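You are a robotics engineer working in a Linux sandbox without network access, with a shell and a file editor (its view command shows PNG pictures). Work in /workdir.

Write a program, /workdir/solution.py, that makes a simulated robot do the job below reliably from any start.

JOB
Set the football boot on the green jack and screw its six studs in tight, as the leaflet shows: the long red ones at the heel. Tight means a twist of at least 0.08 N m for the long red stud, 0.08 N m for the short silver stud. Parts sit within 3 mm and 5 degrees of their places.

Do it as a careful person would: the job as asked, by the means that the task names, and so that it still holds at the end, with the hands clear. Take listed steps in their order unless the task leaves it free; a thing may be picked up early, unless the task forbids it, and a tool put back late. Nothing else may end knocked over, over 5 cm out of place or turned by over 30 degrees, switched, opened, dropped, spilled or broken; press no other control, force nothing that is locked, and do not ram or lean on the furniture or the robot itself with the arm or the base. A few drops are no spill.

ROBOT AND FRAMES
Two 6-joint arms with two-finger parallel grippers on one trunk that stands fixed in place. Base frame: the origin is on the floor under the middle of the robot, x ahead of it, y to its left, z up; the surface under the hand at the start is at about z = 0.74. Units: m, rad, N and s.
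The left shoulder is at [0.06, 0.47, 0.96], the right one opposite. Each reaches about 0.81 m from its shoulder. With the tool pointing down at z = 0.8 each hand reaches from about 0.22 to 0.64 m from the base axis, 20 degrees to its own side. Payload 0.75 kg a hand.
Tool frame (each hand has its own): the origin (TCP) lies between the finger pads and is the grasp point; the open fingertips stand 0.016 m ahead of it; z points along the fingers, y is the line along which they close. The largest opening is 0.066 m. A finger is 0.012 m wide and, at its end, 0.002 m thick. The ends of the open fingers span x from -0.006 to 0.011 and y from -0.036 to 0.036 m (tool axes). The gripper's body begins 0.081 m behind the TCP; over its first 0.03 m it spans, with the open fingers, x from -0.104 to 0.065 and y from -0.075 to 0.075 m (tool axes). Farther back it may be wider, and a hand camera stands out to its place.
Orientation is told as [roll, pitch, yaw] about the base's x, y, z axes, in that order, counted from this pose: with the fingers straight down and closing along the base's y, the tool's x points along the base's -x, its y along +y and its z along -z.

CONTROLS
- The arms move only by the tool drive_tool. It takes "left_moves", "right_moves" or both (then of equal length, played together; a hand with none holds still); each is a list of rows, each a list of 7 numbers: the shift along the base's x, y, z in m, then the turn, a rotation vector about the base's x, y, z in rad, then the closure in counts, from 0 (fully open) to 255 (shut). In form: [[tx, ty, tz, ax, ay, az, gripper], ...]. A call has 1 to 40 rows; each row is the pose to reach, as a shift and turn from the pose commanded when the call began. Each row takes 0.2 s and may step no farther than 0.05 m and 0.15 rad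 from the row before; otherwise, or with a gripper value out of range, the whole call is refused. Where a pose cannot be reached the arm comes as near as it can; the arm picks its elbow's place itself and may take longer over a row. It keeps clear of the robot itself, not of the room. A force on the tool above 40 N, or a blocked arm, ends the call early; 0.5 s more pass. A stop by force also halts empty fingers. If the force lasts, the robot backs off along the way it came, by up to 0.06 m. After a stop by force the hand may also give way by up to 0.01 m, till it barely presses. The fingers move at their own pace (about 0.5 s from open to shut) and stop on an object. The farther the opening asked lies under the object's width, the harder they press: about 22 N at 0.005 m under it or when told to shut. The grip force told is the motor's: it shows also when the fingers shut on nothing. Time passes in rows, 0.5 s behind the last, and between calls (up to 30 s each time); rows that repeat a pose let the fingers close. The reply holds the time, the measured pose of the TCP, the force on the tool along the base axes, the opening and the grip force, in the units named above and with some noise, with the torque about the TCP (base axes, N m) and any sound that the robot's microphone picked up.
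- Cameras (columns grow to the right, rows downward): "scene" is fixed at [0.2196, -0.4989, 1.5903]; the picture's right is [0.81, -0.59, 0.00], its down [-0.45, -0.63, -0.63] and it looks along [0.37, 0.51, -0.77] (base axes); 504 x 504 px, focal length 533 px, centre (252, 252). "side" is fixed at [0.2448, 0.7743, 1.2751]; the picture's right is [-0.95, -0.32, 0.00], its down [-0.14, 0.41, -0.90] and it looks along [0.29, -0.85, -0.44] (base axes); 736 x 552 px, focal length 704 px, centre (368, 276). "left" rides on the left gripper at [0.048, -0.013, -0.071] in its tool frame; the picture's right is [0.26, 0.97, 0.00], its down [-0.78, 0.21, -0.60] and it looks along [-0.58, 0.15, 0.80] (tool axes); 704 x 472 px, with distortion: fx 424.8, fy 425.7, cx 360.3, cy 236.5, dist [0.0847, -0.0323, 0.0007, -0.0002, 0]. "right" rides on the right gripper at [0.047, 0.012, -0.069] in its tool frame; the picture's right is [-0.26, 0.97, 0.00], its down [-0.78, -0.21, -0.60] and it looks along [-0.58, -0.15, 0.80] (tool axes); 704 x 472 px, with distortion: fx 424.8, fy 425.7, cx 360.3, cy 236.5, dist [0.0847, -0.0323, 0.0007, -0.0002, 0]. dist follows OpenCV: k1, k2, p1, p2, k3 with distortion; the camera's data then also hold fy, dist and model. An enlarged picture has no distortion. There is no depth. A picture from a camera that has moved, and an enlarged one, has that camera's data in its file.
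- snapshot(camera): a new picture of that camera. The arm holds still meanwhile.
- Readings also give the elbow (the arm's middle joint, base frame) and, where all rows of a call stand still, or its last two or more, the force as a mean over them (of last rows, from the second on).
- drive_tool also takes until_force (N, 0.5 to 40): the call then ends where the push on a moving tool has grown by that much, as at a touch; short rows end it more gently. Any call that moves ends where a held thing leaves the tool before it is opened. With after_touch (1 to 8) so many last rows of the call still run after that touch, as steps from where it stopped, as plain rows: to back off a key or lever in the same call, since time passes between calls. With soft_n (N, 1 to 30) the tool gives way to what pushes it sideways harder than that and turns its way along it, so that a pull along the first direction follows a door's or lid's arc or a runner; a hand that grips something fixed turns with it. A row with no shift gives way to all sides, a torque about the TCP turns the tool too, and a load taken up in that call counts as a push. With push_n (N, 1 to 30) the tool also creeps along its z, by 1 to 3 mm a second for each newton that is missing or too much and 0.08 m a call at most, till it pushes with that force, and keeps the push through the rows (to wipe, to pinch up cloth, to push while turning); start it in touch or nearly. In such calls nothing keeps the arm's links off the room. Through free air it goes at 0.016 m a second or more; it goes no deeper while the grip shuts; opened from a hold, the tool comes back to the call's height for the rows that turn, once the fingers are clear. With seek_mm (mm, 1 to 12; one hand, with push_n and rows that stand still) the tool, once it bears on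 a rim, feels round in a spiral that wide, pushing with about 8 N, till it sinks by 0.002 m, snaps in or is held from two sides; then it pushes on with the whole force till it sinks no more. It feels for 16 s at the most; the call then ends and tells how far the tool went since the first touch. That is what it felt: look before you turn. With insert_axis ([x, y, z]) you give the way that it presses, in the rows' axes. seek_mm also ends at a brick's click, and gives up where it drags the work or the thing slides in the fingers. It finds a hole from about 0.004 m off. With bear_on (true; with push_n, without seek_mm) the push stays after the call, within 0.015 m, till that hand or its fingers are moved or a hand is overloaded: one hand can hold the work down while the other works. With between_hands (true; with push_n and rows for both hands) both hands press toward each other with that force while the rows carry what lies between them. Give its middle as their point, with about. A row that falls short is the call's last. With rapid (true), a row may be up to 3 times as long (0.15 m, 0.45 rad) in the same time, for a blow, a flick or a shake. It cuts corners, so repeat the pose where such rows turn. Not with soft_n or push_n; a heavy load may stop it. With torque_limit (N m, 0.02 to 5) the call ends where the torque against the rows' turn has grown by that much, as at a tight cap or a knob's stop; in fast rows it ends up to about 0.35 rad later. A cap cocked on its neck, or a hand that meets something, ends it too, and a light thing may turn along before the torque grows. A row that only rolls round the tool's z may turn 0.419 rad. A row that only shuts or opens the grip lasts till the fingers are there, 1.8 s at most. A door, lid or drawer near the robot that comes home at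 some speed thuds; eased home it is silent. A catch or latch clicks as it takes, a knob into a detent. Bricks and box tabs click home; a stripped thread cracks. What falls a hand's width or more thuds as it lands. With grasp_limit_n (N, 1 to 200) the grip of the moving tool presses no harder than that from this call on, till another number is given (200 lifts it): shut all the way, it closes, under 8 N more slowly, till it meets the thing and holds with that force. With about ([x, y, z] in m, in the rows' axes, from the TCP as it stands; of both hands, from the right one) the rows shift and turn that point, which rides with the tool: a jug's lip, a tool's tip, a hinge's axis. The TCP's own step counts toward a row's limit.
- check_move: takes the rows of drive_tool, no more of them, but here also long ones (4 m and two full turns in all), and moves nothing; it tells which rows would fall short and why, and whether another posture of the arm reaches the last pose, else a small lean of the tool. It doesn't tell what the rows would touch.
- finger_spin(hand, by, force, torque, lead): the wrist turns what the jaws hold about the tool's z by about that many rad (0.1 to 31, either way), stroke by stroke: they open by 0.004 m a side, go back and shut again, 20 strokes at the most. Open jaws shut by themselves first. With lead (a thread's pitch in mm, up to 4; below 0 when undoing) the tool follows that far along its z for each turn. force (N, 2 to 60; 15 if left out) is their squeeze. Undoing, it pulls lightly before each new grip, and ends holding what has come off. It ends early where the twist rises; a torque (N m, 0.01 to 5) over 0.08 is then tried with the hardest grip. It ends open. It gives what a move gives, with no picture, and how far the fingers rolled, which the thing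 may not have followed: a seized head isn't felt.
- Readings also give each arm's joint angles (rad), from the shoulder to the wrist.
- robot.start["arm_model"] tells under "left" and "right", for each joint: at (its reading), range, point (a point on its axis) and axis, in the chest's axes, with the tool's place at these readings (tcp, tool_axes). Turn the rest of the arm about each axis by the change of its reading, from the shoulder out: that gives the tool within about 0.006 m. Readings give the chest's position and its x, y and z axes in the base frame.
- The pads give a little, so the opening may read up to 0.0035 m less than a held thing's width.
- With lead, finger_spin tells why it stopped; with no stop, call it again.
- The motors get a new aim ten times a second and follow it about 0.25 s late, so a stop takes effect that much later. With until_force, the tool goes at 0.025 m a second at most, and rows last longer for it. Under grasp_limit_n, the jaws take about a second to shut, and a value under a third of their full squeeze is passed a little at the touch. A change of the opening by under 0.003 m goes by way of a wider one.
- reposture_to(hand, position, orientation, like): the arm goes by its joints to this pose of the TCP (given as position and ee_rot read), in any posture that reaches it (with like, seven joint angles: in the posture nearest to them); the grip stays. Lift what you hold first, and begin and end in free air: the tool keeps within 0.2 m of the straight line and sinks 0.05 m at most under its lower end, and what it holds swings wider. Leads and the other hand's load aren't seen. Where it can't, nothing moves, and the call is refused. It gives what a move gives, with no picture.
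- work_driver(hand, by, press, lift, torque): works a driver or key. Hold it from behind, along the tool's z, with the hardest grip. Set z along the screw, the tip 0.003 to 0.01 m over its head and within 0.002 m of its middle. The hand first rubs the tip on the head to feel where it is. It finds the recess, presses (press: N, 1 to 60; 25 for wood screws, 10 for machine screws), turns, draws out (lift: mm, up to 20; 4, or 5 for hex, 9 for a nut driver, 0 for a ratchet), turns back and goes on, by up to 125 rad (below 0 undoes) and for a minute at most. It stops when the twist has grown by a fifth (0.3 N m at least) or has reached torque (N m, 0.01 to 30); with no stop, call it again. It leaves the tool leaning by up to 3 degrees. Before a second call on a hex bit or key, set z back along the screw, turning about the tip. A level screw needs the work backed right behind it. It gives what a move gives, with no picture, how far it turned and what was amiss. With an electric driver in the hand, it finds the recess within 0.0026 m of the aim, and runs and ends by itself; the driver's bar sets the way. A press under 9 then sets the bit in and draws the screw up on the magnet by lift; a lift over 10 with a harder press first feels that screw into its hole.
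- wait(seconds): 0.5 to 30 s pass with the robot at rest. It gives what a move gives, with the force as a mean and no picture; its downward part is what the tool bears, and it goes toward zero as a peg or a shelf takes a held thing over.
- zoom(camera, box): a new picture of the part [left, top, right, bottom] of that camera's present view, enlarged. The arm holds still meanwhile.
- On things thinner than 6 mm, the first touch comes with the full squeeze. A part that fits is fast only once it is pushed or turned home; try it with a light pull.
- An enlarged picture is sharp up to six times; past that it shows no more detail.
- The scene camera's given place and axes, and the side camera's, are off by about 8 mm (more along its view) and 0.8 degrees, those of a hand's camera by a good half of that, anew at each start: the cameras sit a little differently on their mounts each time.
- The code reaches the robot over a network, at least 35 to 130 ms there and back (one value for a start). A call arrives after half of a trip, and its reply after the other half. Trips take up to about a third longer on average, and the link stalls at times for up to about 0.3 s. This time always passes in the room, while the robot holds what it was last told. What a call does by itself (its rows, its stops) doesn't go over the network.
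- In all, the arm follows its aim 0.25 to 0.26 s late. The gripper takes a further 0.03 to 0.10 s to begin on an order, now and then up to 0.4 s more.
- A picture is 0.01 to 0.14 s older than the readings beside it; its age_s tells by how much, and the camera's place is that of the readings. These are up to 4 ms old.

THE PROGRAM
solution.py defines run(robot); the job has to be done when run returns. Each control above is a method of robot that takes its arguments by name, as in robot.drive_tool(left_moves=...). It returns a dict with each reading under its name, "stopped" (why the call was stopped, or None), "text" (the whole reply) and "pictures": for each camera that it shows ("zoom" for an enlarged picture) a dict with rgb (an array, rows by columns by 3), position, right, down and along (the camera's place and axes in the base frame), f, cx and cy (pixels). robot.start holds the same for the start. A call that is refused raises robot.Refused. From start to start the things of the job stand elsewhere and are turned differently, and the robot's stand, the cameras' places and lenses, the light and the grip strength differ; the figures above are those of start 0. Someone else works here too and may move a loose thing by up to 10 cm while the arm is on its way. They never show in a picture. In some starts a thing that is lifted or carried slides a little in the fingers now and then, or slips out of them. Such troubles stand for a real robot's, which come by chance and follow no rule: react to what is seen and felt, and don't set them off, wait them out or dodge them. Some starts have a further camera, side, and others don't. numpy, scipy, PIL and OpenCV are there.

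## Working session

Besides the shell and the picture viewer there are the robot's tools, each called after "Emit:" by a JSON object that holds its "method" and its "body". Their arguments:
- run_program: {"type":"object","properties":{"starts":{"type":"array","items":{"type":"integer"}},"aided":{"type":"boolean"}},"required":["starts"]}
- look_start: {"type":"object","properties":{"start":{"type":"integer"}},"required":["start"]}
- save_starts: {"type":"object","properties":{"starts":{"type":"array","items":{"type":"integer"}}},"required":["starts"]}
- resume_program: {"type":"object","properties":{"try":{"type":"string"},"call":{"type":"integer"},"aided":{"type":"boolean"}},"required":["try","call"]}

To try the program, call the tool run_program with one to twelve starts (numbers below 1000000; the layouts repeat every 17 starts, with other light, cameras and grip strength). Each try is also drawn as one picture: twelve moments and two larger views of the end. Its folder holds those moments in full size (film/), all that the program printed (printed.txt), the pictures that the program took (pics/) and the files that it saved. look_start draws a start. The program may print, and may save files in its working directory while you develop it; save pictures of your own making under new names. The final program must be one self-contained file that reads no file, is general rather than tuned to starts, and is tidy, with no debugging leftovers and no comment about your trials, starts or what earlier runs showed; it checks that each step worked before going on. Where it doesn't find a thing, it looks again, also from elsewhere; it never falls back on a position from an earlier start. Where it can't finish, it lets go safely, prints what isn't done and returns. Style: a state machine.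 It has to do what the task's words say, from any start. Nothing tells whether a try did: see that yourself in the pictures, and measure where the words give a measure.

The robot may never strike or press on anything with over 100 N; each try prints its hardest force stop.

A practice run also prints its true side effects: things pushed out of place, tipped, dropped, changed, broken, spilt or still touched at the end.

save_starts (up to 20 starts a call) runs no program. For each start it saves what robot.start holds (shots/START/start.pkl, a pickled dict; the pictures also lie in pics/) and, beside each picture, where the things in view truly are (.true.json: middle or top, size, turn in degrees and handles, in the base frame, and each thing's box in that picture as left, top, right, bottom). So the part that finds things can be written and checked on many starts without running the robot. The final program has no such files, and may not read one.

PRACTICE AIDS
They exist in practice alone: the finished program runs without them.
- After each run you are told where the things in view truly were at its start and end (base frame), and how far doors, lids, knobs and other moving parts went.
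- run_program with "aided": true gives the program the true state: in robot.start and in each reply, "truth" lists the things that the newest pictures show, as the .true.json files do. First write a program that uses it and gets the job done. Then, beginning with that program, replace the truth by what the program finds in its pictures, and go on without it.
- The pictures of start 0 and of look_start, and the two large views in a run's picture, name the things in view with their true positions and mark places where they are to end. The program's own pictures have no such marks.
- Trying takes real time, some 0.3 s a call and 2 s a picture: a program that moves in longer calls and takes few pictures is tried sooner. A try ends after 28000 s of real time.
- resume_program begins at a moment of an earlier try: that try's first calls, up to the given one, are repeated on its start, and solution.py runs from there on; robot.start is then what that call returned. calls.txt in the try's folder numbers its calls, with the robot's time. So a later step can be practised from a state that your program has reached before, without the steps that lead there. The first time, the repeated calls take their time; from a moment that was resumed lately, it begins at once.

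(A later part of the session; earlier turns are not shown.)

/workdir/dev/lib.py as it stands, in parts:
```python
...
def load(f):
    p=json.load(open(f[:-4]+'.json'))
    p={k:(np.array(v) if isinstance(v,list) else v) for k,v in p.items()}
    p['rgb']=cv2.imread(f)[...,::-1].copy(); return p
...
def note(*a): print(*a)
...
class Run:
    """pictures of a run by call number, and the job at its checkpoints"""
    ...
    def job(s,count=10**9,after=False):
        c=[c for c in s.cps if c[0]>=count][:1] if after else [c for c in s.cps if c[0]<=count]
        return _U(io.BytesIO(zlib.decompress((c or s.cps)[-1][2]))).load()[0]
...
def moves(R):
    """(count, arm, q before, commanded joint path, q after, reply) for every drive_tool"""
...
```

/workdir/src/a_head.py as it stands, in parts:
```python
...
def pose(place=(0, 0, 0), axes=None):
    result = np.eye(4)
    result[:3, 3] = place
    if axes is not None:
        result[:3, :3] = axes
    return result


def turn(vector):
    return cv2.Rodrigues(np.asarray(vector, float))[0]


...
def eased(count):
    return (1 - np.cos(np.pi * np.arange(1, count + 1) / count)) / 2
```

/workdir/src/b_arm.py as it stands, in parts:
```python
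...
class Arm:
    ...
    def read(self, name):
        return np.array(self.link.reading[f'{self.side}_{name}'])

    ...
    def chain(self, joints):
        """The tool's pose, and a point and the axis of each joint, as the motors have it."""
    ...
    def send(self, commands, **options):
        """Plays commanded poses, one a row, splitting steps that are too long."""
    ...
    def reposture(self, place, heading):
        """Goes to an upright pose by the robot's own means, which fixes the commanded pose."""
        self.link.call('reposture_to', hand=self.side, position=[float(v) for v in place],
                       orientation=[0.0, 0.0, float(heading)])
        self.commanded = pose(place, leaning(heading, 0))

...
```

```bash
cd /workdir && cat build.py dev/harness.py dev/lib.py dev/ed.py dev/n.sh dev/show.py dev/plotq.py; ls tmp | head -100
```

```text
"""build.py [final] [from=RUN:CALL[:STATE]] [stop=STATE[:N]] [exp=FILE]"""
import sys, glob, pickle, base64, re
opt = dict((a + '=').split('=')[:2] for a in sys.argv[1:])
src = ''.join(open(f).read().rstrip('\n') + '\n\n\n' for f in sorted(glob.glob('/workdir/src/*.py'))).rstrip('\n') + '\n'
if 'final' in opt:
    src = ''.join(l for l in src.splitlines(True) if not l.rstrip().endswith('# dbg'))
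else:
    src += open('/workdir/dev/harness.py').read()
    resume = None
    if 'from' in opt:
        run, call, state = (opt['from'] + ':').split(':')[:3]
        cps = pickle.load(open(f'/workdir/runs/{run}/cps.pkl', 'rb'))
        c = [c for c in cps if c[0] == int(call)]
        c = ([x for x in c if x[1] == state] or c)[0]
        G = {'__name__': 'lib'}; exec(open('/workdir/dev/lib.py').read(), G); c = (c[0], c[1], G['refresh'](c[2]))
        resume = (c[0], state or c[1], base64.b64encode(c[2]).decode()); print('resume', run, resume[:2])
    src += f'_RESUME = {resume!r}\n_STOP = {opt.get("stop")!r}\n'
    if 'exp' in opt: src += open(opt['exp']).read()
compile(src, 'solution.py', 'exec')
open('/workdir/solution.py', 'w').write(src)


# ================= development harness
import pickle, io, base64, zlib, traceback, time as _time
np.set_printoptions(precision=2, suppress=True, linewidth=220)
class _Rec:
    def __init__(s, robot, count=0):
        s.r = robot; s.count = count; s.Refused = robot.Refused; s.start = robot.start
        s.log = [('start', {}, s.strip(robot.start))]; s.truth = {}; s.t = 0; s.take(robot.start)
    def take(s, r):
        if r.get('truth'): s.truth = r['truth']
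        if 'time' in r: s.t = r['time']
    def strip(s, r):
        r = dict(r); r['pictures'] = {c: {k: v for k, v in p.items() if k != 'rgb'} for c, p in r.get('pictures', {}).items()}; return r
    def __getattr__(s, n):
        def f(**k):
            s.count += 1
            try: r = getattr(s.r, n)(**k)
            except s.Refused as e:
                s.log.append((n, k, {'refused': str(e), 'pictures': {}})); raise
            s.log.append((n, k, dict(s.strip(r), count=s.count))); s.take(r)
            if r.get('stopped'): note('STOPPED', r['stopped'])
            for key in r:
                if 'sound' in key or 'hear' in key: note('SOUND', key, r[key])
            return r
        return f
_R = None; _notes = []; _cps = []
def note(*a):
    _notes.append(('%d %.0fs ' % (_R.count, _R.t) if _R else '') + ' '.join(('%.4g' % x if isinstance(x, float) else str(x)) for x in a))
def truth(name): return [t for t in _R.truth if name in t['name']]
def peek(cam, place=None, size=0.08):
    if cam not in _CAMS: return
    if place is None: return _R.snapshot(camera=cam)
    p = _CAMS[cam]; d = np.array(place) - p['position']; z = d @ p['along']
    u, v, h = p['cx'] + p['f'] * (d @ p['right']) / z, p['cy'] + p['f'] * (d @ p['down']) / z, p['f'] * size / z
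    try: return _R.zoom(camera=cam, box=[int(max(u - h, 0)), int(max(v - h, 0)), int(min(u + h, 2 * p['cx'])), int(min(v + h, 2 * p['cy']))])
    except _R.Refused: pass
def draw(name, view, marks, frame):
    im = cv2.resize(view.rgb.astype(np.uint8)[..., ::-1], None, fx=2, fy=2)
    for a, b in zip(marks.pixels, view.lens.pixels(carry(frame, marks.points))):
        cv2.circle(im, tuple((2 * a).astype(int).tolist()), 2, (0, 0, 255), -1); cv2.circle(im, tuple((2 * b).astype(int).tolist()), 1, (0, 255, 255), -1)
    cv2.imwrite('dbg_%04d_%s.jpg' % (_R.count, name), im)
class _P(pickle.Pickler):
    def persistent_id(s, o):
        if isinstance(o, _Rec): return 'robot'
        if isinstance(o, type) and globals().get(o.__name__) is o and o.__module__ == Job.__module__: return 'class ' + o.__name__
        if isinstance(o, View): return 'none'
        if isinstance(o, np.ndarray) and o.dtype == np.uint8 and o.size > 100000: return 'none'
class _U(pickle.Unpickler):
    def persistent_load(s, i): return _R if i == 'robot' else None if i == 'none' else globals()[i[6:]]
class _Stop(BaseException): pass
def checkpoint(job, state):
    b = io.BytesIO(); _P(b).dump((job, _CAMS)); _cps.append((_R.count, state.__name__, zlib.compress(b.getvalue())))
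    note('=====', state.__name__)
    if _STOP and len(_cps) > 1 and sum(c[1] == _STOP.split(':')[0] for c in _cps[1:]) >= int((_STOP + ':1').split(':')[1]): raise _Stop()
_plain_run = run
def run(robot):
    global _R, _CAMS
    _R = _Rec(robot, _RESUME[0] if _RESUME else 0)
    try:
        if _RESUME:
            job, _CAMS = _U(io.BytesIO(zlib.decompress(base64.b64decode(_RESUME[2])))).load()
            if 'left_position' in robot.start: job.link.reading = robot.start
            if 'patch' in globals(): patch(job)
            if 'experiment' in globals(): checkpoint(job, job.run); experiment(job)
            else: job.run(getattr(job, _RESUME[1]))
        else:
            _CAMS = {c: p for c, p in _R.log[0][2]['pictures'].items() if c in ('scene', 'side')}
            _plain_run(_R)
    except _Stop: pass
    except Exception:
        note(traceback.format_exc()); print(traceback.format_exc()[-600:])
    finally:
        open('notes.txt', 'w').write('\n'.join(_notes) + '\n')
        pickle.dump(_R.log, open('log.pkl', 'wb')); pickle.dump(_cps, open('cps.pkl', 'wb'))
def st(a, tag): note(tag, 'tip', carry(a.tool(), TIP) * 1000, 'F', a.read('ft_force'), 'M', a.read('moment'), 'gap', float(a.read('finger_gap')), float(a.read('grasp_force')), 'cmd-q', (a.joints(a.commanded) - a.joints()) * 1000)
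def tb(): note([(t['name'][:8], t['centre'], t['yaw'], t['tilt'], t['foot_top_z']) for t in _R.truth if 'boot' in t['name'] or 'board' in t['name']])
import glob,json,pickle,sys,os,time
for _f in sorted(glob.glob('/workdir/src/*.py')): exec(compile(open(_f).read(),_f,'exec'))
np.set_printoptions(precision=2,suppress=True,linewidth=200)
def load(f):
    p=json.load(open(f[:-4]+'.json'))
    p={k:(np.array(v) if isinstance(v,list) else v) for k,v in p.items()}
    p['rgb']=cv2.imread(f)[...,::-1].copy(); return p
class FakeRobot:
    class Refused(Exception): pass
    def __init__(s,start): s.start=start
import io,zlib
def note(*a): print(*a)
def draw(*a): pass
def checkpoint(*a): pass
def peek(*a,**k): pass
class _U(pickle.Unpickler):
    def persistent_load(s,i): return None if i in('robot','none') else globals()[i[6:]]
class Run:
    """pictures of a run by call number, and the job at its checkpoints"""
    def __init__(s,name):
        s.d='/workdir/runs/'+name; s.log=pickle.load(open(s.d+'/log.pkl','rb')); s.cps=pickle.load(open(s.d+'/cps.pkl','rb'))
        files=sorted([f for f in glob.glob(s.d+'/pics/*.png')],key=lambda f:int(os.path.basename(f).split('_')[0]))
        s.pics={}; last=s.log[0][2]; items=[]
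        for n,k,r in s.log[1:]:
            if 'left_position' in r: last=r
            for c in r['pictures']: items.append((r['count'],c,k.get('camera'),last,r))
        for f,(count,c,cam,last,r) in zip(files[-len(items):],items): s.pics[count]=(f,cam,last,r['pictures'][c])
    def job(s,count=10**9,after=False):
        c=[c for c in s.cps if c[0]>=count][:1] if after else [c for c in s.cps if c[0]<=count]
        return _U(io.BytesIO(zlib.decompress((c or s.cps)[-1][2]))).load()[0]
    def view(s,count,job=None):
        f,cam,last,p=s.pics[count]; job=job or s.job(count); job.link.reading=last
        return View(dict(p,rgb=cv2.imread(f)[...,::-1].copy()),getattr(job,cam,None)),job
def mont(ims,nc,out='/workdir/tmp/a.png',sc=1):
    ims=[cv2.resize(np.ascontiguousarray(i),None,fx=sc,fy=sc,interpolation=cv2.INTER_AREA if sc<1 else cv2.INTER_CUBIC) for i in ims]
    H=max(i.shape[0] for i in ims); W=max(i.shape[1] for i in ims); M=np.zeros(((len(ims)+nc-1)//nc*H,nc*W,3),np.uint8)
    for k,i in enumerate(ims): M[k//nc*H:,k%nc*W:][:i.shape[0],:i.shape[1]]=i
    cv2.imwrite(out,M)
def label(im,t,sc=0.6): im=np.ascontiguousarray(im); cv2.putText(im,str(t),(4,int(28*sc)),0,sc,(0,255,255),1+(sc>0.7)); return im
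def gravity(arm,joints):
    frame, points, axes = arm.chain(joints)
    weights = ((2, 11.8, (points[1] + points[2]) / 2), (3, 9.8, (points[2] + points[4]) / 2), (4, 3.9, points[4]), (6, 9.8, carry(frame, [-0.008, 0, -0.11])))
    torque = np.zeros(6)
    for count, weight, centre in weights: torque[:count] -= weight * np.cross(axes[:count], centre - points[:count])[:, 2]
    return torque
def moves(R):
    """(count, arm, q before, commanded joint path, q after, reply) for every drive_tool"""
    job=R.job(0,True); job.link.reading=R.log[0][2]; out=[]
    for n,k,r in R.log[1:]:
        if 'refused' in r: continue
        if n=='reposture_to': getattr(job,k['hand']).commanded=pose(k['position'],leaning(k['orientation'][2],0))
        if n=='snapshot' and k['camera'] in('left','right'):
            a=getattr(job,k['camera']); p=r['pictures'][a.side]; T=pose(p['position'],np.array([p['right'],p['down'],p['along']]).T)@inverse(from_vector(MOUNTS[a.side]))
            a.reading_offset=(a.reading_offset+T[:3,3]-a.read('position'))/2
        if n=='drive_tool':
            for a in (job.left,job.right):
                if a.side+'_moves' in k:
                    q0=a.joints(); C=[pose(a.commanded[:3,3]+w[:3],turn(w[3:6])@a.commanded[:3,:3]) for w in k[a.side+'_moves']]
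                    qc=[q0]
                    for c in [a.commanded]+C:
                        x=a.unchain(c,qc[-1]); qc.append(qc[-1] if x is None else x)
                    job.link.reading=r; a.commanded=a.read_pose() if r['stopped'] else C[-1]
                    out.append((r['count'],a,q0,np.array(qc[1:]),a.joints(),r))
        if 'left_position' in r: job.link.reading=r
    return out
def refresh(blob):
    job,cams=_U(io.BytesIO(zlib.decompress(blob))).load(); new=Job(FakeRobot(pickle.load(open('/workdir/shots/0/start.pkl','rb'))))
    job.link.robot=new.link.robot
    for a,b in ((job,new),(job.left,new.left),(job.right,new.right),(job.bench,new.bench),(job.bench.survey,new.bench.survey),(job.link,new.link)):
        for k,v in b.__dict__.items(): a.__dict__.setdefault(k,v)
    class P(pickle.Pickler):
        def persistent_id(s,o):
            if isinstance(o,FakeRobot): return 'robot'
            if isinstance(o,type) and globals().get(o.__name__) is o and o.__module__==Job.__module__: return 'class '+o.__name__
    b=io.BytesIO(); P(b).dump((job,cams)); return zlib.compress(b.getvalue())
import re
def swap(path, name, new):
    """replace def/class `name` (any indentation) by new text"""
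    path='/workdir/src/'+path
    s=open(path).read(); ms=list(re.finditer(r'^( *)(def|class) '+name+r'\b',s,re.M)); assert len(ms)==1,(name,len(ms)); m=ms[0]; ind=len(m.group(1))
    lines=s[m.start():].splitlines(True); n=1; last=1
    while n<len(lines) and (not lines[n].strip() or len(lines[n])-len(lines[n].lstrip())>ind):
        n+=1
        if lines[n-1].strip(): last=n
    if new.strip(): open(path,'w').write(s[:m.start()]+new.strip('\n')+'\n'+''.join(lines[last:]))
    else: open(path,'w').write(s[:m.start()]+''.join(lines[n:]))
def rep(path,a,b,count=1):
    path='/workdir/src/'+path; s=open(path).read(); assert s.count(a)==count,(a,s.count(a)); open(path,'w').write(s.replace(a,b))
#!/bin/bash
# n.sh [count] [from-pattern] [drop-pattern]: notes of the latest runs
cd /workdir; for R in $(ls runs | sort | tail -${1:-1}); do echo "### $R"; sed -n "/${2:-.}/,\$p" runs/$R/notes.txt | grep -Ev "${3:-^$}" | sed -E 's/ +/ /g' | cut -c1-200; done
"""show.py RUN ncols scale [from-to | counts...] [cam=NAME]: montage of a run's pictures by call number -> tmp/a.png"""
exec(open('/workdir/dev/lib.py').read())
R=Run(sys.argv[1]); sel=[]; cam=[a[4:] for a in sys.argv[4:] if a.startswith('cam=')]; sc=float(sys.argv[3])
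for a in [a for a in sys.argv[4:] if '=' not in a] or ['0-99999']:
    lo,hi=(a+'-'+a).split('-')[:2]; sel+=[c for c in R.pics if int(lo)<=c<=int(hi) and (not cam or R.pics[c][1] in cam)]
def fit(i): k=sc*472/i.shape[0]; return cv2.resize(i,None,fx=k,fy=k,interpolation=cv2.INTER_AREA)
mont([label(fit(cv2.imread(R.pics[c][0])),f'{c} {R.pics[c][1]}',0.5) for c in sel],int(sys.argv[2])); print(sel)
exec(open('/workdir/dev/lib.py').read())
name,lo,hi=sys.argv[1],int(sys.argv[2]),int(sys.argv[3]); D=[]
for c,a,q0,qc,q,r in moves(Run(name)):
    if lo<=c<=hi and a.side==(sys.argv+['left'])[4]:
        f,P,A=a.chain(q); tau=np.cross(A,f[:3,3]-P)@r[a.side+"_ft_force"]*[1,1,1,0,0,0]+A@r[a.side+"_moment"]
        D.append((c,qc[-1],q,np.array(r[a.side+'_joint angles'])[a.JOINTS],tau))
n=np.array([d[0] for d in D]); C,Q,K,T=[np.array([d[i] for d in D]) for i in (1,2,3,4)]
W,H=1500,210; im=np.full((6*H,W,3),255,np.uint8)
for j in range(6):
    S=[(C[:,j]-Q[0,j])*1000,(Q[:,j]-Q[0,j])*1000,(K[:,j]-np.mean(K[:,j]-Q[:,j])-Q[0,j])*1000,-T[:,j]*(1000/80 if j<3 else 100)]
    lo_,hi_=min(s.min() for s in S)-1,max(s.max() for s in S)+1; y=lambda v:((j+1)*H-6-(v-lo_)/(hi_-lo_)*(H-12)); x=40+(n-n[0])/(n[-1]-n[0])*(W-50)
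    for g in np.arange(np.ceil(lo_/10)*10,hi_,10*max(1,int((hi_-lo_)/100))): cv2.line(im,(40,int(y(g))),(W,int(y(g))),(225,225,225)); cv2.putText(im,'%d'%g,(2,int(y(g))+4),0,0.4,(0,0,0))
    for s,col in zip(S,((255,0,0),(0,0,255),(0,150,0),(170,170,170))): cv2.polylines(im,[np.c_[x,y(s)].astype(np.int32)],False,col,1,cv2.LINE_AA)
    cv2.line(im,(0,j*H),(W,j*H),(0,0,0)); cv2.putText(im,'J%d'%(j+1),(50,j*H+16),0,0.5,(0,0,0))
for k,xx in zip(n,x):
    if k%10==0: cv2.putText(im,str(k),(int(xx),6*H-2),0,0.4,(0,0,0))
cv2.imwrite('/workdir/tmp/a.png',im)
a.png
an1.py
b.png
boot.pkl
boot.py
boot2.py
err.pkl
err.py
err2.py
fing.py
g.py
jack.py
m0.png
m1.png
mont.py
mv.py
ortho.py
t1.py
x1.py
```

View /workdir/start0/pics/000_scene.png

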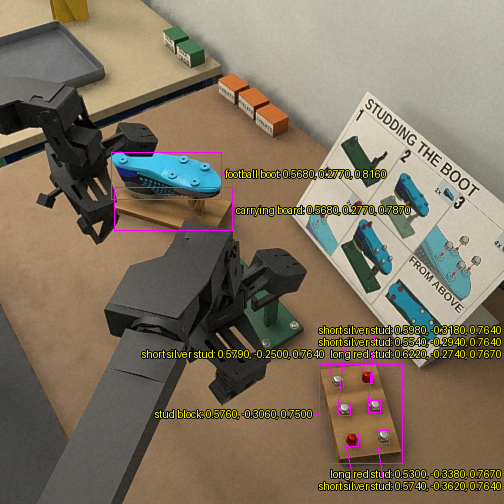

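View /workdir/start0/pics/000_side.png

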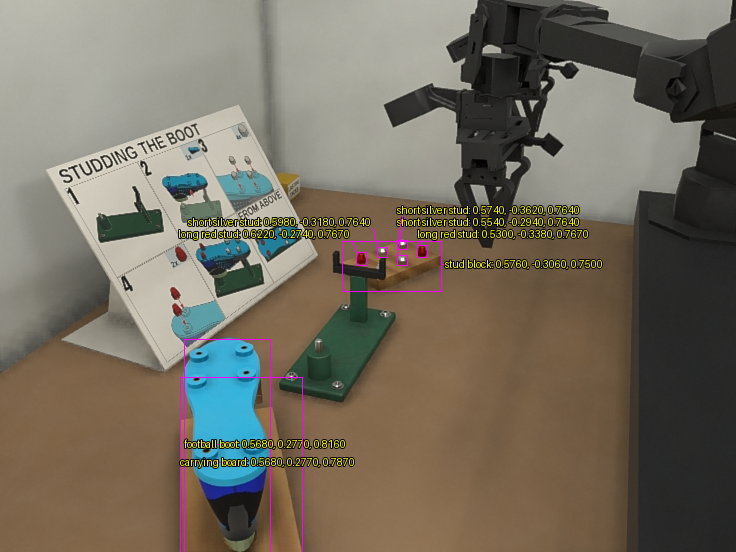

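```bash
cd /workdir && cat tmp/x1.py; for r in 014_start2 015_start2 016_start2 017_start0; do echo "## $r"; ls runs/$r; grep -n "def experiment" -A22 runs/$r/solution.py 2>/dev/null | head -40; wc -l runs/$r/calls.txt; done; python -c "
import pickle
L=pickle.load(open('runs/016_start2/log.pkl','rb'))
print(L[5][0],L[5][1]); print(L[5][2]['text'])
"
```

```text
def experiment(job):
    a,b=job.left,job.bench
    a.reposture([0.42,0.47,1.05],0)
    def go(d): a.send([pose(a.commanded[:3,3]+np.array(d[:3])/1000,turn(np.array(d[3:])/1000)@a.commanded[:3,:3])])
    go([0,0,0,0,0,20])
    for k in range(36): go([0,0,0,0,0,1.3])
    note('pitch'); go([0,0,0,0,20,0])
    for k in range(36): go([0,0,0,0,1.3,0])
    note('y'); go([0,-5,0,0,0,0])
    for k in range(30): go([0,-0.23,0,0,0,0])
    note('z'); go([0,0,-15,0,0,0])
    for k in range(30): go([0,0,-0.3,0,0,0])
## 014_start2
calls.txt
cps.pkl
film
film.png
log.pkl
notes.txt
printed.txt
solution.py
1150:def experiment(job):
1151-    a,b=job.left,job.bench
1152-    p=carry(job.seated(),SOCKETS[0])+0.02*Z
1153-    goal=tool_at(p,leaning(a.bearing(p)-25*DEG,45*DEG)); note(a.stretch(goal))
1154-    a.swing(goal); q=a.joints(); c0=a.joints(a.aim(q,0)); note(q)
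1155-    def go(d,n=1): a.send([a.chain(c0+np.array(d)/1000)[0]]*n)
1156-    E=np.eye(6)
1157-    for k in range(10): go(0*E[0])
1158-    note('tiny')
1159-    for k in range(10): go(0.05*(k%2)*E[0],3)
1160-    for j,step,n in ((4,1.5,10),(2,2,10),(1,3,12),(0,1,8)):
1161-        note('joint',j)
1162-        for k in [*range(1,n+1),*range(n-1,-n-1,-1),0]: go(k*step*E[j])
176 runs/014_start2/calls.txt
## 015_start2
calls.txt
cps.pkl
film
film.png
log.pkl
notes.txt
printed.txt
solution.py
1150:def experiment(job):
1151-    a,b=job.left,job.bench
1152-    p=carry(job.seated(),SOCKETS[0])+0.02*Z
1153-    goal=tool_at(p,leaning(a.bearing(p)-25*DEG,45*DEG)); note(a.stretch(goal))
1154-    a.swing(goal); q=a.joints(); c0=a.joints(a.aim(q,0)); note(q)
1155-    def go(d,n=1): a.send([a.chain(c0+np.array(d)/1000)[0]]*n)
1156-    E=np.eye(6)
1157-    for k in range(2): go(0*E[0])
1158-    for j,step,n in ((5,2,14),(3,2,12)):
1159-        note('joint',j)
1160-        for k in [*range(1,n+1),*range(n-1,-1,-1)]: go(k*step*E[j])
1161-    note('toggle J2')
1162-    for k in range(16): go((3-6*(k%2))*E[1])
1163-    note('toggle J2 long')
1164-    for k in range(16): go((3-6*(k%2))*E[1],6)
1165-    note('toggle J2, hold')
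1166-    for k in range(24): go((3-6*(k//4%2))*E[1])
142 runs/015_start2/calls.txt
## 016_start2
calls.txt
cps.pkl
film
film.png
log.pkl
notes.txt
printed.txt
solution.py
1150:def experiment(job):
1151-    a,b=job.left,job.bench
1152-    a.reposture([0.42,0.47,1.05],0)
1153-    def go(d): a.send([pose(a.commanded[:3,3]+np.array(d[:3])/1000,turn(np.array(d[3:])/1000)@a.commanded[:3,:3])])
1154-    go([0,0,0,0,0,20])
1155-    for k in range(36): go([0,0,0,0,0,1.3])
1156-    note('pitch'); go([0,0,0,0,20,0])
1157-    for k in range(36): go([0,0,0,0,1.3,0])
1158-    note('y'); go([0,-5,0,0,0,0])
1159-    for k in range(30): go([0,-0.23,0,0,0,0])
1160-    note('z'); go([0,0,-15,0,0,0])
1161-    for k in range(30): go([0,0,-0.3,0,0,0])
168 runs/016_start2/calls.txt
## 017_start0
calls.txt
cps.pkl
film
film.png
log.pkl
notes.txt
pics
printed.txt
solution.py
49 runs/017_start0/calls.txt
drive_tool {'left_moves': [[0.0, 0.0, 0.0, 0.0, 0.0, 0.0013000000000000002, 0.0]]}
time: 54.4
left_position: [0.4179, 0.4702, 1.0444]
left_ee_rot: [-0.002, 0.018, 0.019]
left_ft_force: [-2.1, -0.2, -0.9]
left_moment: [0.03, 0.03, 0.01]
left_finger_gap: 0.0659
left_grasp_force: 0.0
left_joint angles: [-0.002, 0.009, 0.0, 1.614, 0.002, 1.538, 0.016]
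left_elbow: [0.1221, 0.4699, 1.2592]
right_position: [0.2994, -0.3595, 1.0271]
right_ee_rot: [0.007, -0.019, 0.046]
right_ft_force: [4.3, 2.5, 1.0]
right_moment: [0.03, -0.18, -0.02]
right_finger_gap: 0.0659
right_grasp_force: 0.0
right_joint angles: [0.433, -0.321, 0.0, 2.016, 0.0, 1.428, 0.387]
right_elbow: [0.0251, -0.4862, 1.263]
left joints allow a turn about the tool's z of: [2.967, -2.967]
chest position: [-0.0, 0.0, 0.96]
chest axes: [[1.0, 0.0, 0.0], [0.0, 1.0, 0.0], [0.0, 0.0, 1.0]]
```

```bash
cd /workdir && python dev/plotq.py 016_start2 0 999 && cp tmp/a.png tmp/b.png && python dev/plotq.py 015_start2 0 999
```

```text
(no output)
```

View /workdir/tmp/b.png

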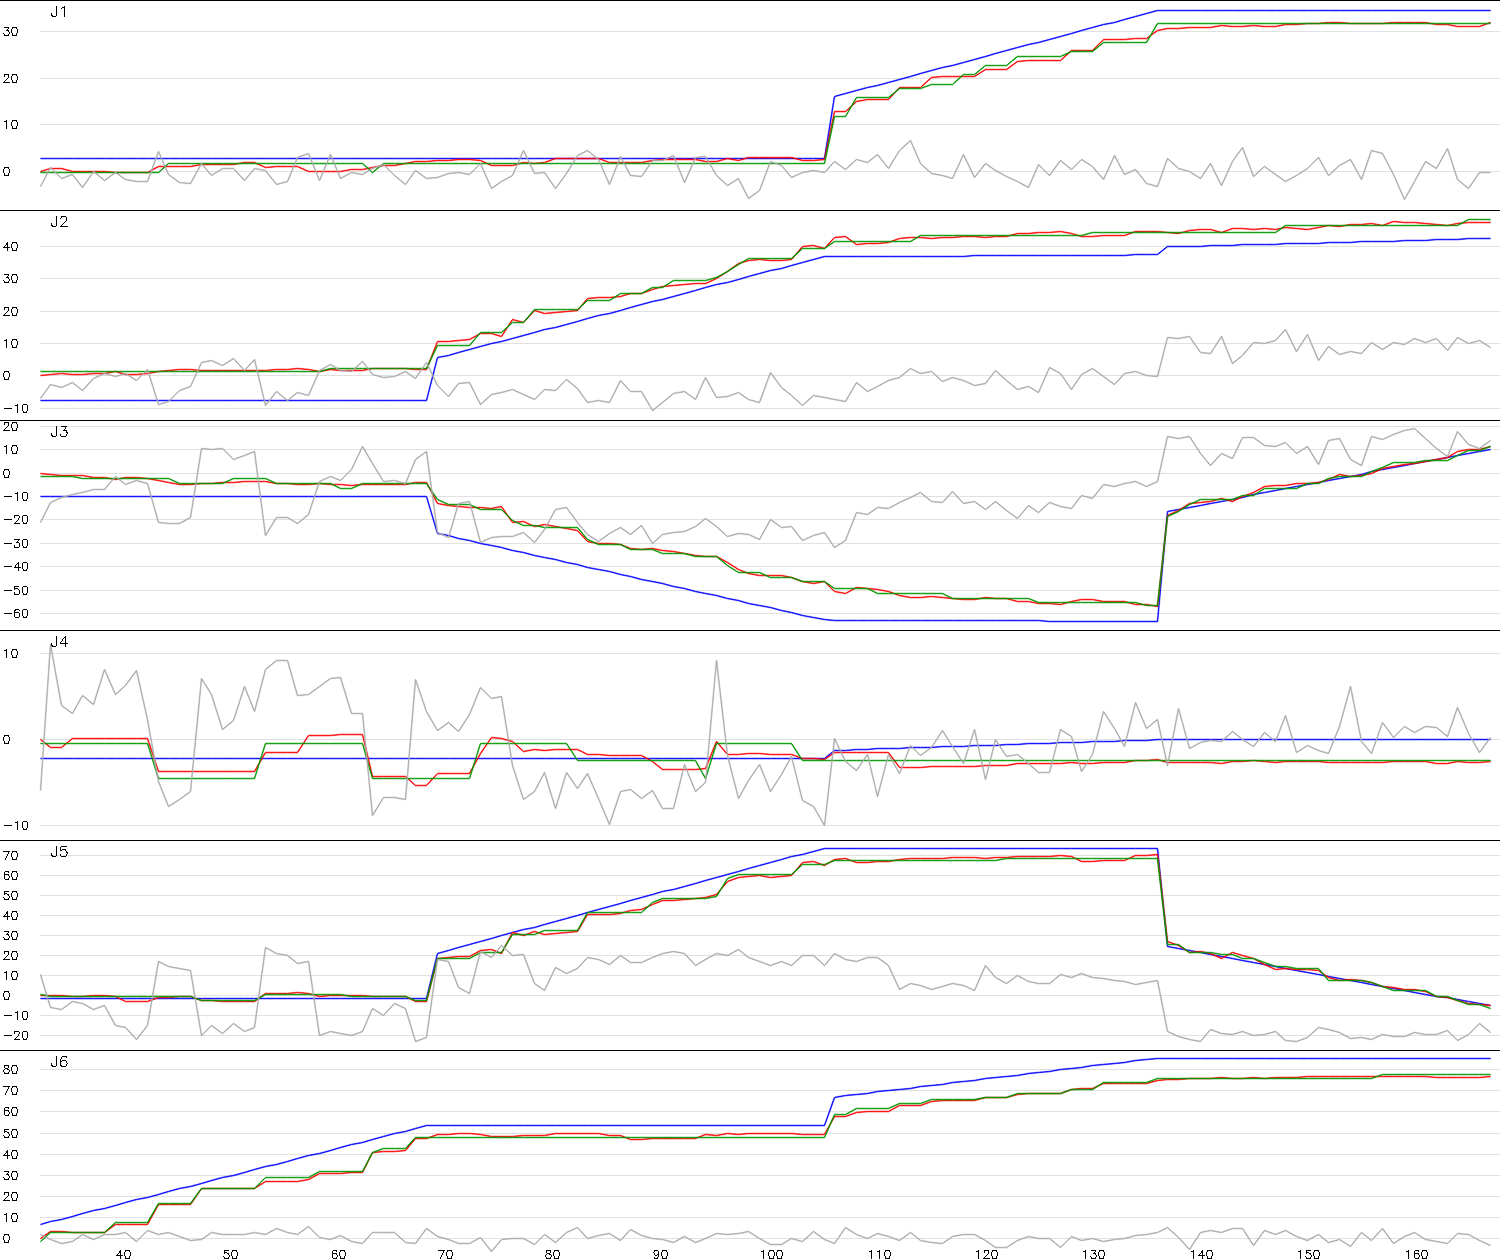

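View /workdir/tmp/a.png

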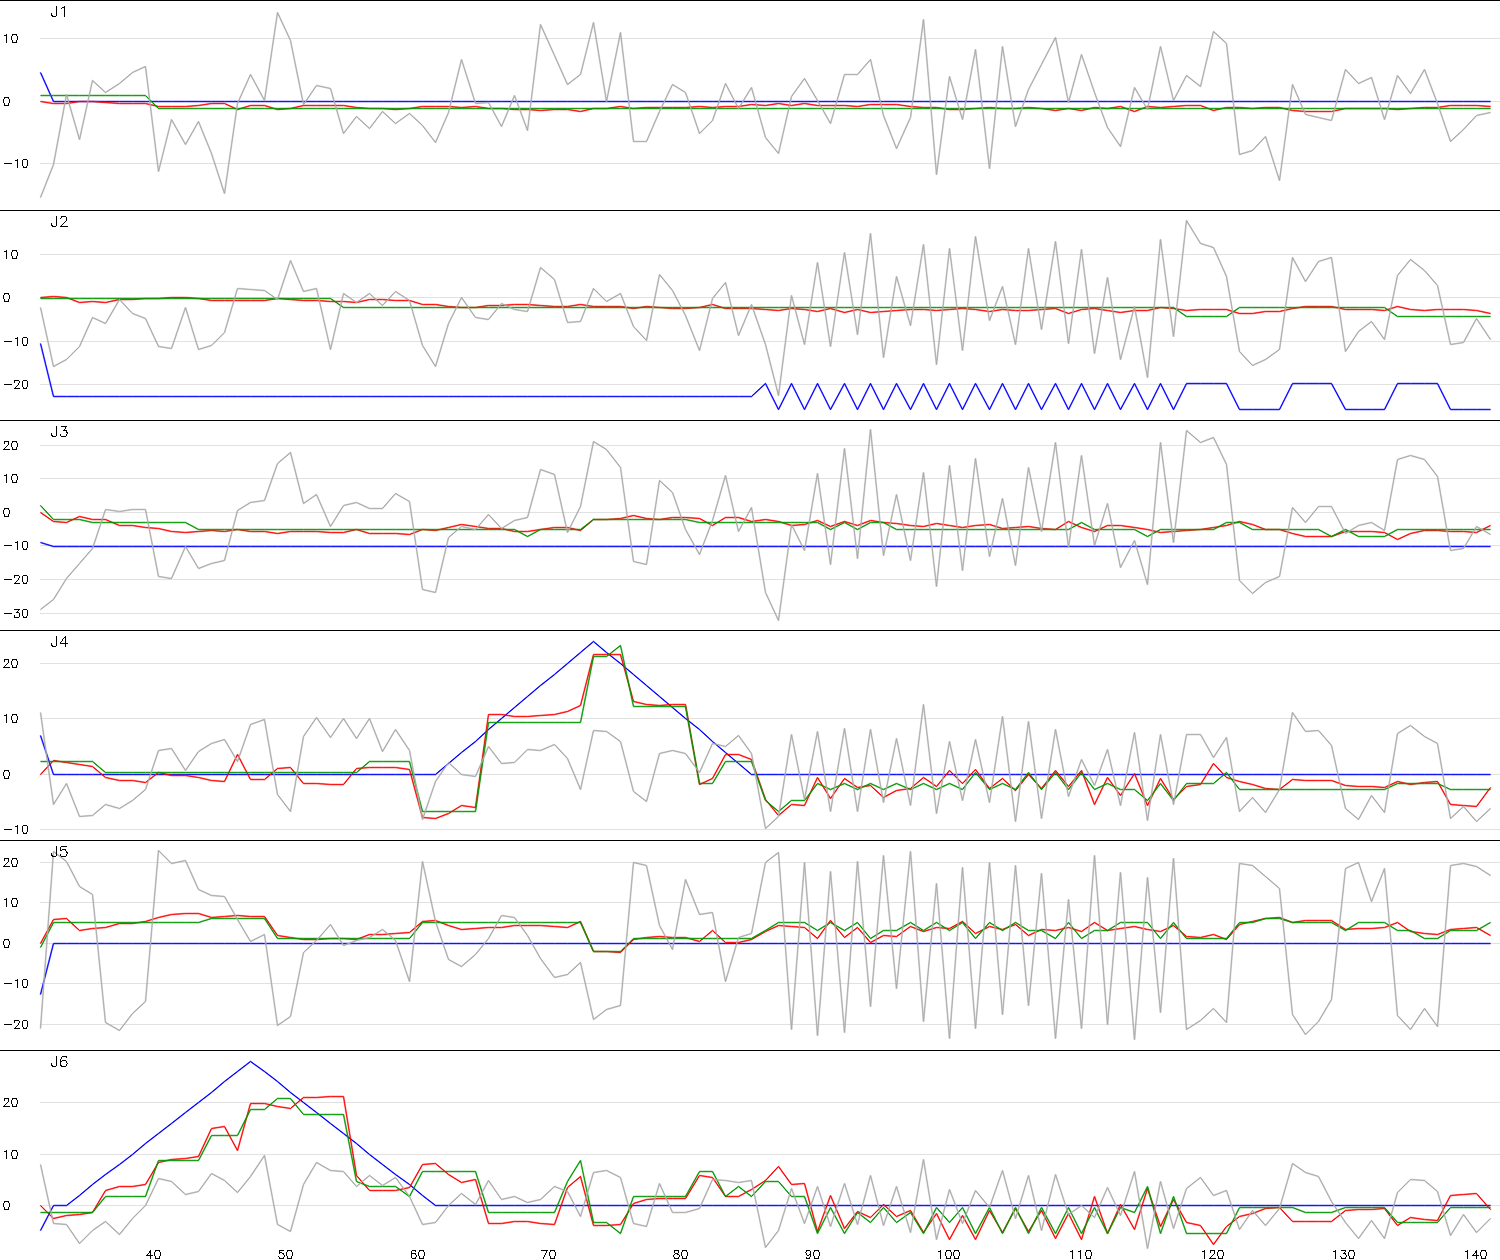

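```bash
cd /workdir && cat > tmp/x1.py <<'EOF'
def experiment(job):
    a,b=job.left,job.bench
    a.reposture([0.42,0.47,1.05],0)
    def go(d,n=1): a.send([pose(a.commanded[:3,3]+np.array(d[:3])/1000*s,turn(np.array(d[3:])/1000*s)@a.commanded[:3,:3]) for s in [*eased(n),1,1,1,1,1,1,1]])
    go([0,0,0,0,0,20])
    for k in range(70): go([0,0,0,0,0,1.3])
    note('back')
    for k in range(40): go([0,0,0,0,0,-1.3])
    note('big')
    for d in (30,-30,50,-50,-40,40,100,-100,-77,77,10,-10,10,-10,20,-20,20,-20): go([0,0,0,0,0,d])
    note('bigslow')
    for d in (30,-30,50,-50,-40,40,100,-100,-77,77,10,-10,10,-10,20,-20,20,-20): go([0,0,0,0,0,d],8)
    note('transl')
    for d in (1,-1,2,-2,3,-3,5,-5,10,-10,20,-20,40,-40,1,-1,2,-2): go([0,d,0,0,0,0])
EOF
python build.py from=013_start2:31 exp=tmp/x1.py
```

```text
resume 013_start2 (31, 'reach_for_boot')
```

Emit:
{"method": "resume_program", "body": {"try": "013_start2", "call": 31}}

```text
start 2: the program ran to its end; ended at 439 s after 166 calls; force stops 0; side effects: none; picture: runs/019_start2/film.png
truly, at the start (base frame, m): football boot middle [0.444, 0.176, 0.816], turned 165.0 degrees; long red stud middle [0.5, -0.333, 0.767], turned -65.0 degrees; long red stud middle [0.503, -0.221, 0.767], turned -65.0 degrees; short silver stud middle [0.458, -0.242, 0.764], turned -65.0 degrees; short silver stud middle [0.479, -0.288, 0.764], turned -65.0 degrees; short silver stud middle [0.524, -0.267, 0.764], turned -65.0 degrees; short silver stud middle [0.545, -0.312, 0.764], turned -65.0 degrees; stud block middle [0.501, -0.277, 0.75], turned -65.0 degrees; carrying board middle [0.445, 0.176, 0.787], turned 165.0 degrees
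truly, at the end (base frame, m): football boot middle [0.444, 0.176, 0.816], turned 165.0 degrees; long red stud middle [0.5, -0.333, 0.767], turned -65.0 degrees; long red stud middle [0.503, -0.221, 0.767], turned -65.0 degrees; short silver stud middle [0.458, -0.242, 0.764], turned -65.0 degrees; short silver stud middle [0.479, -0.288, 0.764], turned -65.0 degrees; short silver stud middle [0.524, -0.267, 0.764], turned -65.0 degrees; short silver stud middle [0.545, -0.312, 0.764], turned -65.0 degrees; stud block middle [0.501, -0.277, 0.75], turned -65.0 degrees; carrying board middle [0.445, 0.176, 0.787], turned 165.0 degrees
```

```bash
cd /workdir && python dev/plotq.py 019_start2 0 142 && cp tmp/a.png tmp/b.png && cat > tmp/an2.py <<'EOF'
exec(open('/workdir/dev/lib.py').read())
np.set_printoptions(precision=1,suppress=True,linewidth=200,formatter={'float':lambda x:'%6.1f'%x})
for c,a,q0,qc,q,r in moves(Run('019_start2')):
    if c>=141:
        f,P,A=a.chain(q); F=np.array(r["left_ft_force"]); M=np.array(r['left_moment'])
        tau=np.cross(A,f[:3,3]-P)@F+A@M
        k=np.array(r['left_joint angles'])[a.JOINTS]
        print(c,'%6.1f %6.1f'%(qc[-1][0]*1000,qc[-1][5]*1000),(k-qc[-1])*1000,F,M*100)
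print(r['text'][:400])
EOF
python tmp/an2.py
```

```text
141   -0.0   60.7 [   0.0    7.5   10.9   -0.1   -5.8    4.3] [  -0.1    0.0   -0.5] [   3.0    6.0    0.0]
142   -0.0   59.4 [   0.0    7.5    8.9    2.9    0.2   -1.4] [  -4.6   -0.8   -3.4] [   6.0  -16.0    2.0]
143   -0.0   58.1 [  -2.0    9.5    8.9    2.9    0.2   -2.1] [  -4.5   -0.1   -2.3] [   6.0  -17.0    1.0]
144   -0.0   88.1 [  -2.0    9.5    6.9   -0.1    0.2   -6.1] [  -1.0   -0.5   -1.2] [  -4.0  -10.0   -1.0]
145   -0.0   58.1 [  -2.0    9.5    6.9   -0.1    0.2    0.9] [   0.4    1.5    0.2] [   4.0   12.0   -1.0]
146   -0.0  108.1 [  -2.0    7.5    6.9   -0.1    0.2   -9.1] [  -0.2    1.0   -0.4] [   6.0    9.0   -1.0]
147   -0.0   58.1 [  -2.0    7.5    6.9   -0.1    0.2    2.9] [  -0.2    0.4    0.7] [  -2.0   11.0   -1.0]
148   -0.0   18.1 [   0.0    7.5    6.9   -0.1    0.1    0.9] [  -0.2    0.7    0.0] [   1.0   10.0    5.0]
149   -0.0   58.1 [   0.0    7.5    6.9   -0.1    0.2   -7.1] [  -0.5   -0.1    0.2] [   9.0   11.0   -2.0]
150   -0.1  158.1 [   0.1    7.5    6.9   -0.2    0.2   -8.1] [  -0.6   -0.2    1.6] [   9.0   10.0    0.0]
151   -0.0   58.1 [  -2.0    7.5    8.9   -0.1    0.2    2.9] [   1.7   -0.2    0.7] [   4.0    8.0    1.0]
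152   -0.0  -18.9 [  -2.0    7.5    8.9   -0.0   -3.9   -0.1] [   1.9   -0.8    1.4] [   3.0   19.0    0.0]
153   -0.0   58.1 [  -2.0    7.5    8.9   -0.1   -3.8  -13.1] [   0.6    0.2    1.7] [   3.0   10.0   -2.0]
154   -0.0   68.1 [  -2.0    7.5    8.9   -0.1   -3.8  -10.1] [   0.9    1.0    0.7] [   6.0    9.0    3.0]
155   -0.0   58.1 [  -2.0    7.5    8.9   -0.1   -3.8   -0.1] [   0.9   -1.1    2.0] [   7.0    9.0   -1.0]
156   -0.0   68.1 [  -2.0    7.5    8.9   -0.1   -3.8   -3.1] [   0.4    0.3    0.3] [   5.0    7.0   -3.0]
157   -0.0   58.1 [  -2.0    7.5    8.9    2.9    0.2   -2.1] [  -4.2    0.5   -2.5] [   5.0  -13.0    1.0]
158   -0.0   78.1 [  -2.0    7.5    8.9   -0.1    0.2   -5.1] [   0.8    0.9    0.6] [  -7.0    9.0   -1.0]
159   -0.0   58.1 [  -2.0    7.5    8.9   -0.1    0.2    2.9] [  -0.4    0.1   -0.4] [   3.0   11.0    0.0]
160   -0.0   78.1 [  -2.0    7.5    8.9   -0.1    0.2   -6.1] [  -0.4   -0.4    0.2] [   7.0    9.0    1.0]
161   -0.0   58.1 [  -2.0    7.5    8.9   -0.1    0.2   -0.1] [   0.9    0.0    1.0] [   5.0   12.0    1.0]
162   -0.0   88.1 [  -2.0    7.5    8.9   -0.1    0.2   -8.1] [   1.2    0.9   -0.1] [   4.0    9.0   -2.0]
163   -0.0   58.1 [  -2.0    7.5    8.9   -0.1   -1.8    2.9] [   0.5    0.0    0.8] [   3.0    9.0    2.0]
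164   -0.0  108.1 [   0.0    7.5    8.9   -0.1    1.2   -9.1] [   1.3    0.7   -0.4] [   5.0    6.0   -2.0]
165   -0.0   58.1 [  -2.0    7.5    8.9    1.9    0.2   -6.1] [   1.7    0.2    1.0] [   4.0   11.0    1.0]
166   -0.0   18.1 [   0.0    7.5    8.9   -2.1   -1.9    0.9] [   0.6    0.6    0.6] [   2.0   10.0   -2.0]
167   -0.0   58.1 [   0.0    7.5    8.9   -2.1   -1.8   -7.1] [   1.7    0.8    0.4] [   5.0   12.0   -7.0]
168   -0.1  158.1 [   0.1    7.5    8.9   -0.2   -1.8  -10.1] [   1.4    0.0    1.1] [   8.0   11.0   -2.0]
169   -0.0   58.1 [   0.0    7.5    8.9   -0.1   -1.8    4.9] [   0.6   -0.2   -0.3] [   4.0    9.0    1.0]
170   -0.0  -18.9 [   0.0    7.5   10.9    2.0   -3.9    1.9] [   3.0   -1.5    1.8] [   6.0   22.0    1.0]
171   -0.0   58.1 [   0.0    7.5   10.9    1.9    0.2   -4.1] [   0.7   -1.2    0.1] [   5.0    9.0   -5.0]
172   -0.0   68.1 [   0.0    7.5    8.9    1.9    0.2   -9.1] [   0.0    0.3   -0.2] [   3.0    8.0    1.0]
173   -0.0   58.1 [   0.0    7.5    8.9    1.9   -1.8    0.9] [  -0.2   -0.3   -0.2] [   3.0    7.0   -1.0]
174   -0.0   68.1 [   0.0    7.5    8.9    1.9   -1.8   -9.1] [  -0.7   -0.1    0.0] [   7.0    3.0   -1.0]
175   -0.0   58.1 [   0.0    7.5   10.9    1.9   -1.8    0.9] [   2.6    0.3    2.7] [   4.0   20.0   -1.0]
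176   -0.0   78.1 [   0.0    7.5   10.9   -2.1   -1.8   -3.1] [  -0.2   -0.1    0.2] [   7.0    6.0    1.0]
177   -0.0   58.1 [   0.0    7.5    8.9    1.9    1.2    4.9] [  -1.6   -0.1   -0.5] [   4.0    7.0    2.0]
178   -0.0   78.1 [   0.0    7.5    8.9    1.9   -1.8  -12.1] [  -0.3   -1.0    0.4] [   4.0    3.0   -1.0]
179   -0.0   58.1 [   0.0    7.5   10.9    1.9   -3.8    2.9] [   1.9   -0.3    1.4] [   5.0   19.0    1.0]
180   -2.8   55.3 [   0.8    7.5   10.9    1.9   -3.8    3.7] [   0.4   -0.3   -0.5] [   6.0    1.0   -3.0]
181   -0.0   58.1 [  -2.0    7.5   10.9    1.9   -3.8    0.9] [   0.2    0.4   -0.5] [   5.0    3.0    2.0]
182   -5.6   52.5 [   2.6    7.5   10.9    1.9   -3.9    1.5] [   0.4   -0.6    0.6] [   3.0   15.0    1.0]
183   -0.0   58.1 [  -3.0    7.5   10.9    1.9   -5.8   -4.1] [   0.8    0.1    1.6] [   0.0   16.0   -1.0]
184   -8.4   49.7 [   3.4    7.5   11.0    1.9   -5.9    2.3] [   0.9   -0.8    0.6] [   4.0    4.0    6.0]
185   -0.0   58.1 [  -3.0    7.5   10.9    1.9   -5.8   -4.1] [   0.5    0.6    0.4] [   0.0    2.0   -2.0]
186  -13.9   44.2 [   1.9    7.4   11.0    1.9   -5.9    2.8] [   0.7   -0.9    1.4] [   3.0    0.0    1.0]
187   -0.0   58.1 [  -3.0    6.5   10.9    1.9   -5.8   -4.1] [   0.5    0.7    0.6] [   2.0    5.0   -2.0]
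188  -27.8   30.3 [  -0.2    7.1   11.5    1.9   -5.9    2.7] [   0.8    0.0   -0.1] [   2.0    0.0    1.0]
189   -0.0   58.1 [  -3.0    6.5   11.9    1.9   -5.8   -4.1] [   0.3   -0.5    0.4] [   0.0    4.0   -1.0]
190  -55.5    2.6 [  -0.5    5.7   13.1    2.9   -6.2    2.4] [   0.0   -0.3   -0.5] [   1.0    1.0    6.0]
191   -0.0   58.1 [  -3.0    6.5   11.9    1.9   -5.8   -6.1] [  -0.7    0.2   -1.0] [  -1.0    4.0   -9.0]
192 -110.7  -52.6 [  -1.3    0.2   19.8    3.0   -7.4    3.6] [  -5.0    0.6   -2.6] [   3.0   -7.0   -2.0]
193   -0.0   58.1 [   0.0    6.5   10.9    1.9   -5.8   -4.1] [   2.5    0.5    0.6] [   1.0    0.0    4.0]
194   -2.8   55.3 [   0.8    6.5   10.9    1.9   -5.8   -1.3] [   0.5   -0.3    0.5] [   3.0   -1.0   -2.0]
195   -0.0   58.1 [  -2.0    6.5   10.9    1.9   -5.8   -4.1] [   0.0    0.8    0.4] [   1.0    1.0   -1.0]
196   -5.6   52.5 [   2.6    6.5   10.9    1.9   -5.9    1.5] [   1.5   -0.9    1.1] [   2.0    1.0    3.0]
197   -0.0   58.1 [  -3.0    6.5   10.9    1.9   -5.8   -4.1] [  -1.4    0.1   -0.6] [   1.0   -2.0    1.0]
time: 438.6
left_position: [0.4191, 0.4706, 1.0442]
left_ee_rot: [-0.002, 0.012, 0.057]
left_ft_force: [-1.4, 0.1, -0.6]
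left_mean force: [-0.58, 0.34, -0.81]
left_moment: [0.01, -0.02, 0.01]
left_finger_gap: 0.0659
left_grasp_force: 0.0
left_joint angles: [-0.003, 0.009, 0.0, 1.613, 0.002, 1.532, 0.054]
left_elbow: [0.122, 0.4701, 1.259]
right_position: [0.2974, -0.3607, 1.0279]
right_ee_rot: [0.
```

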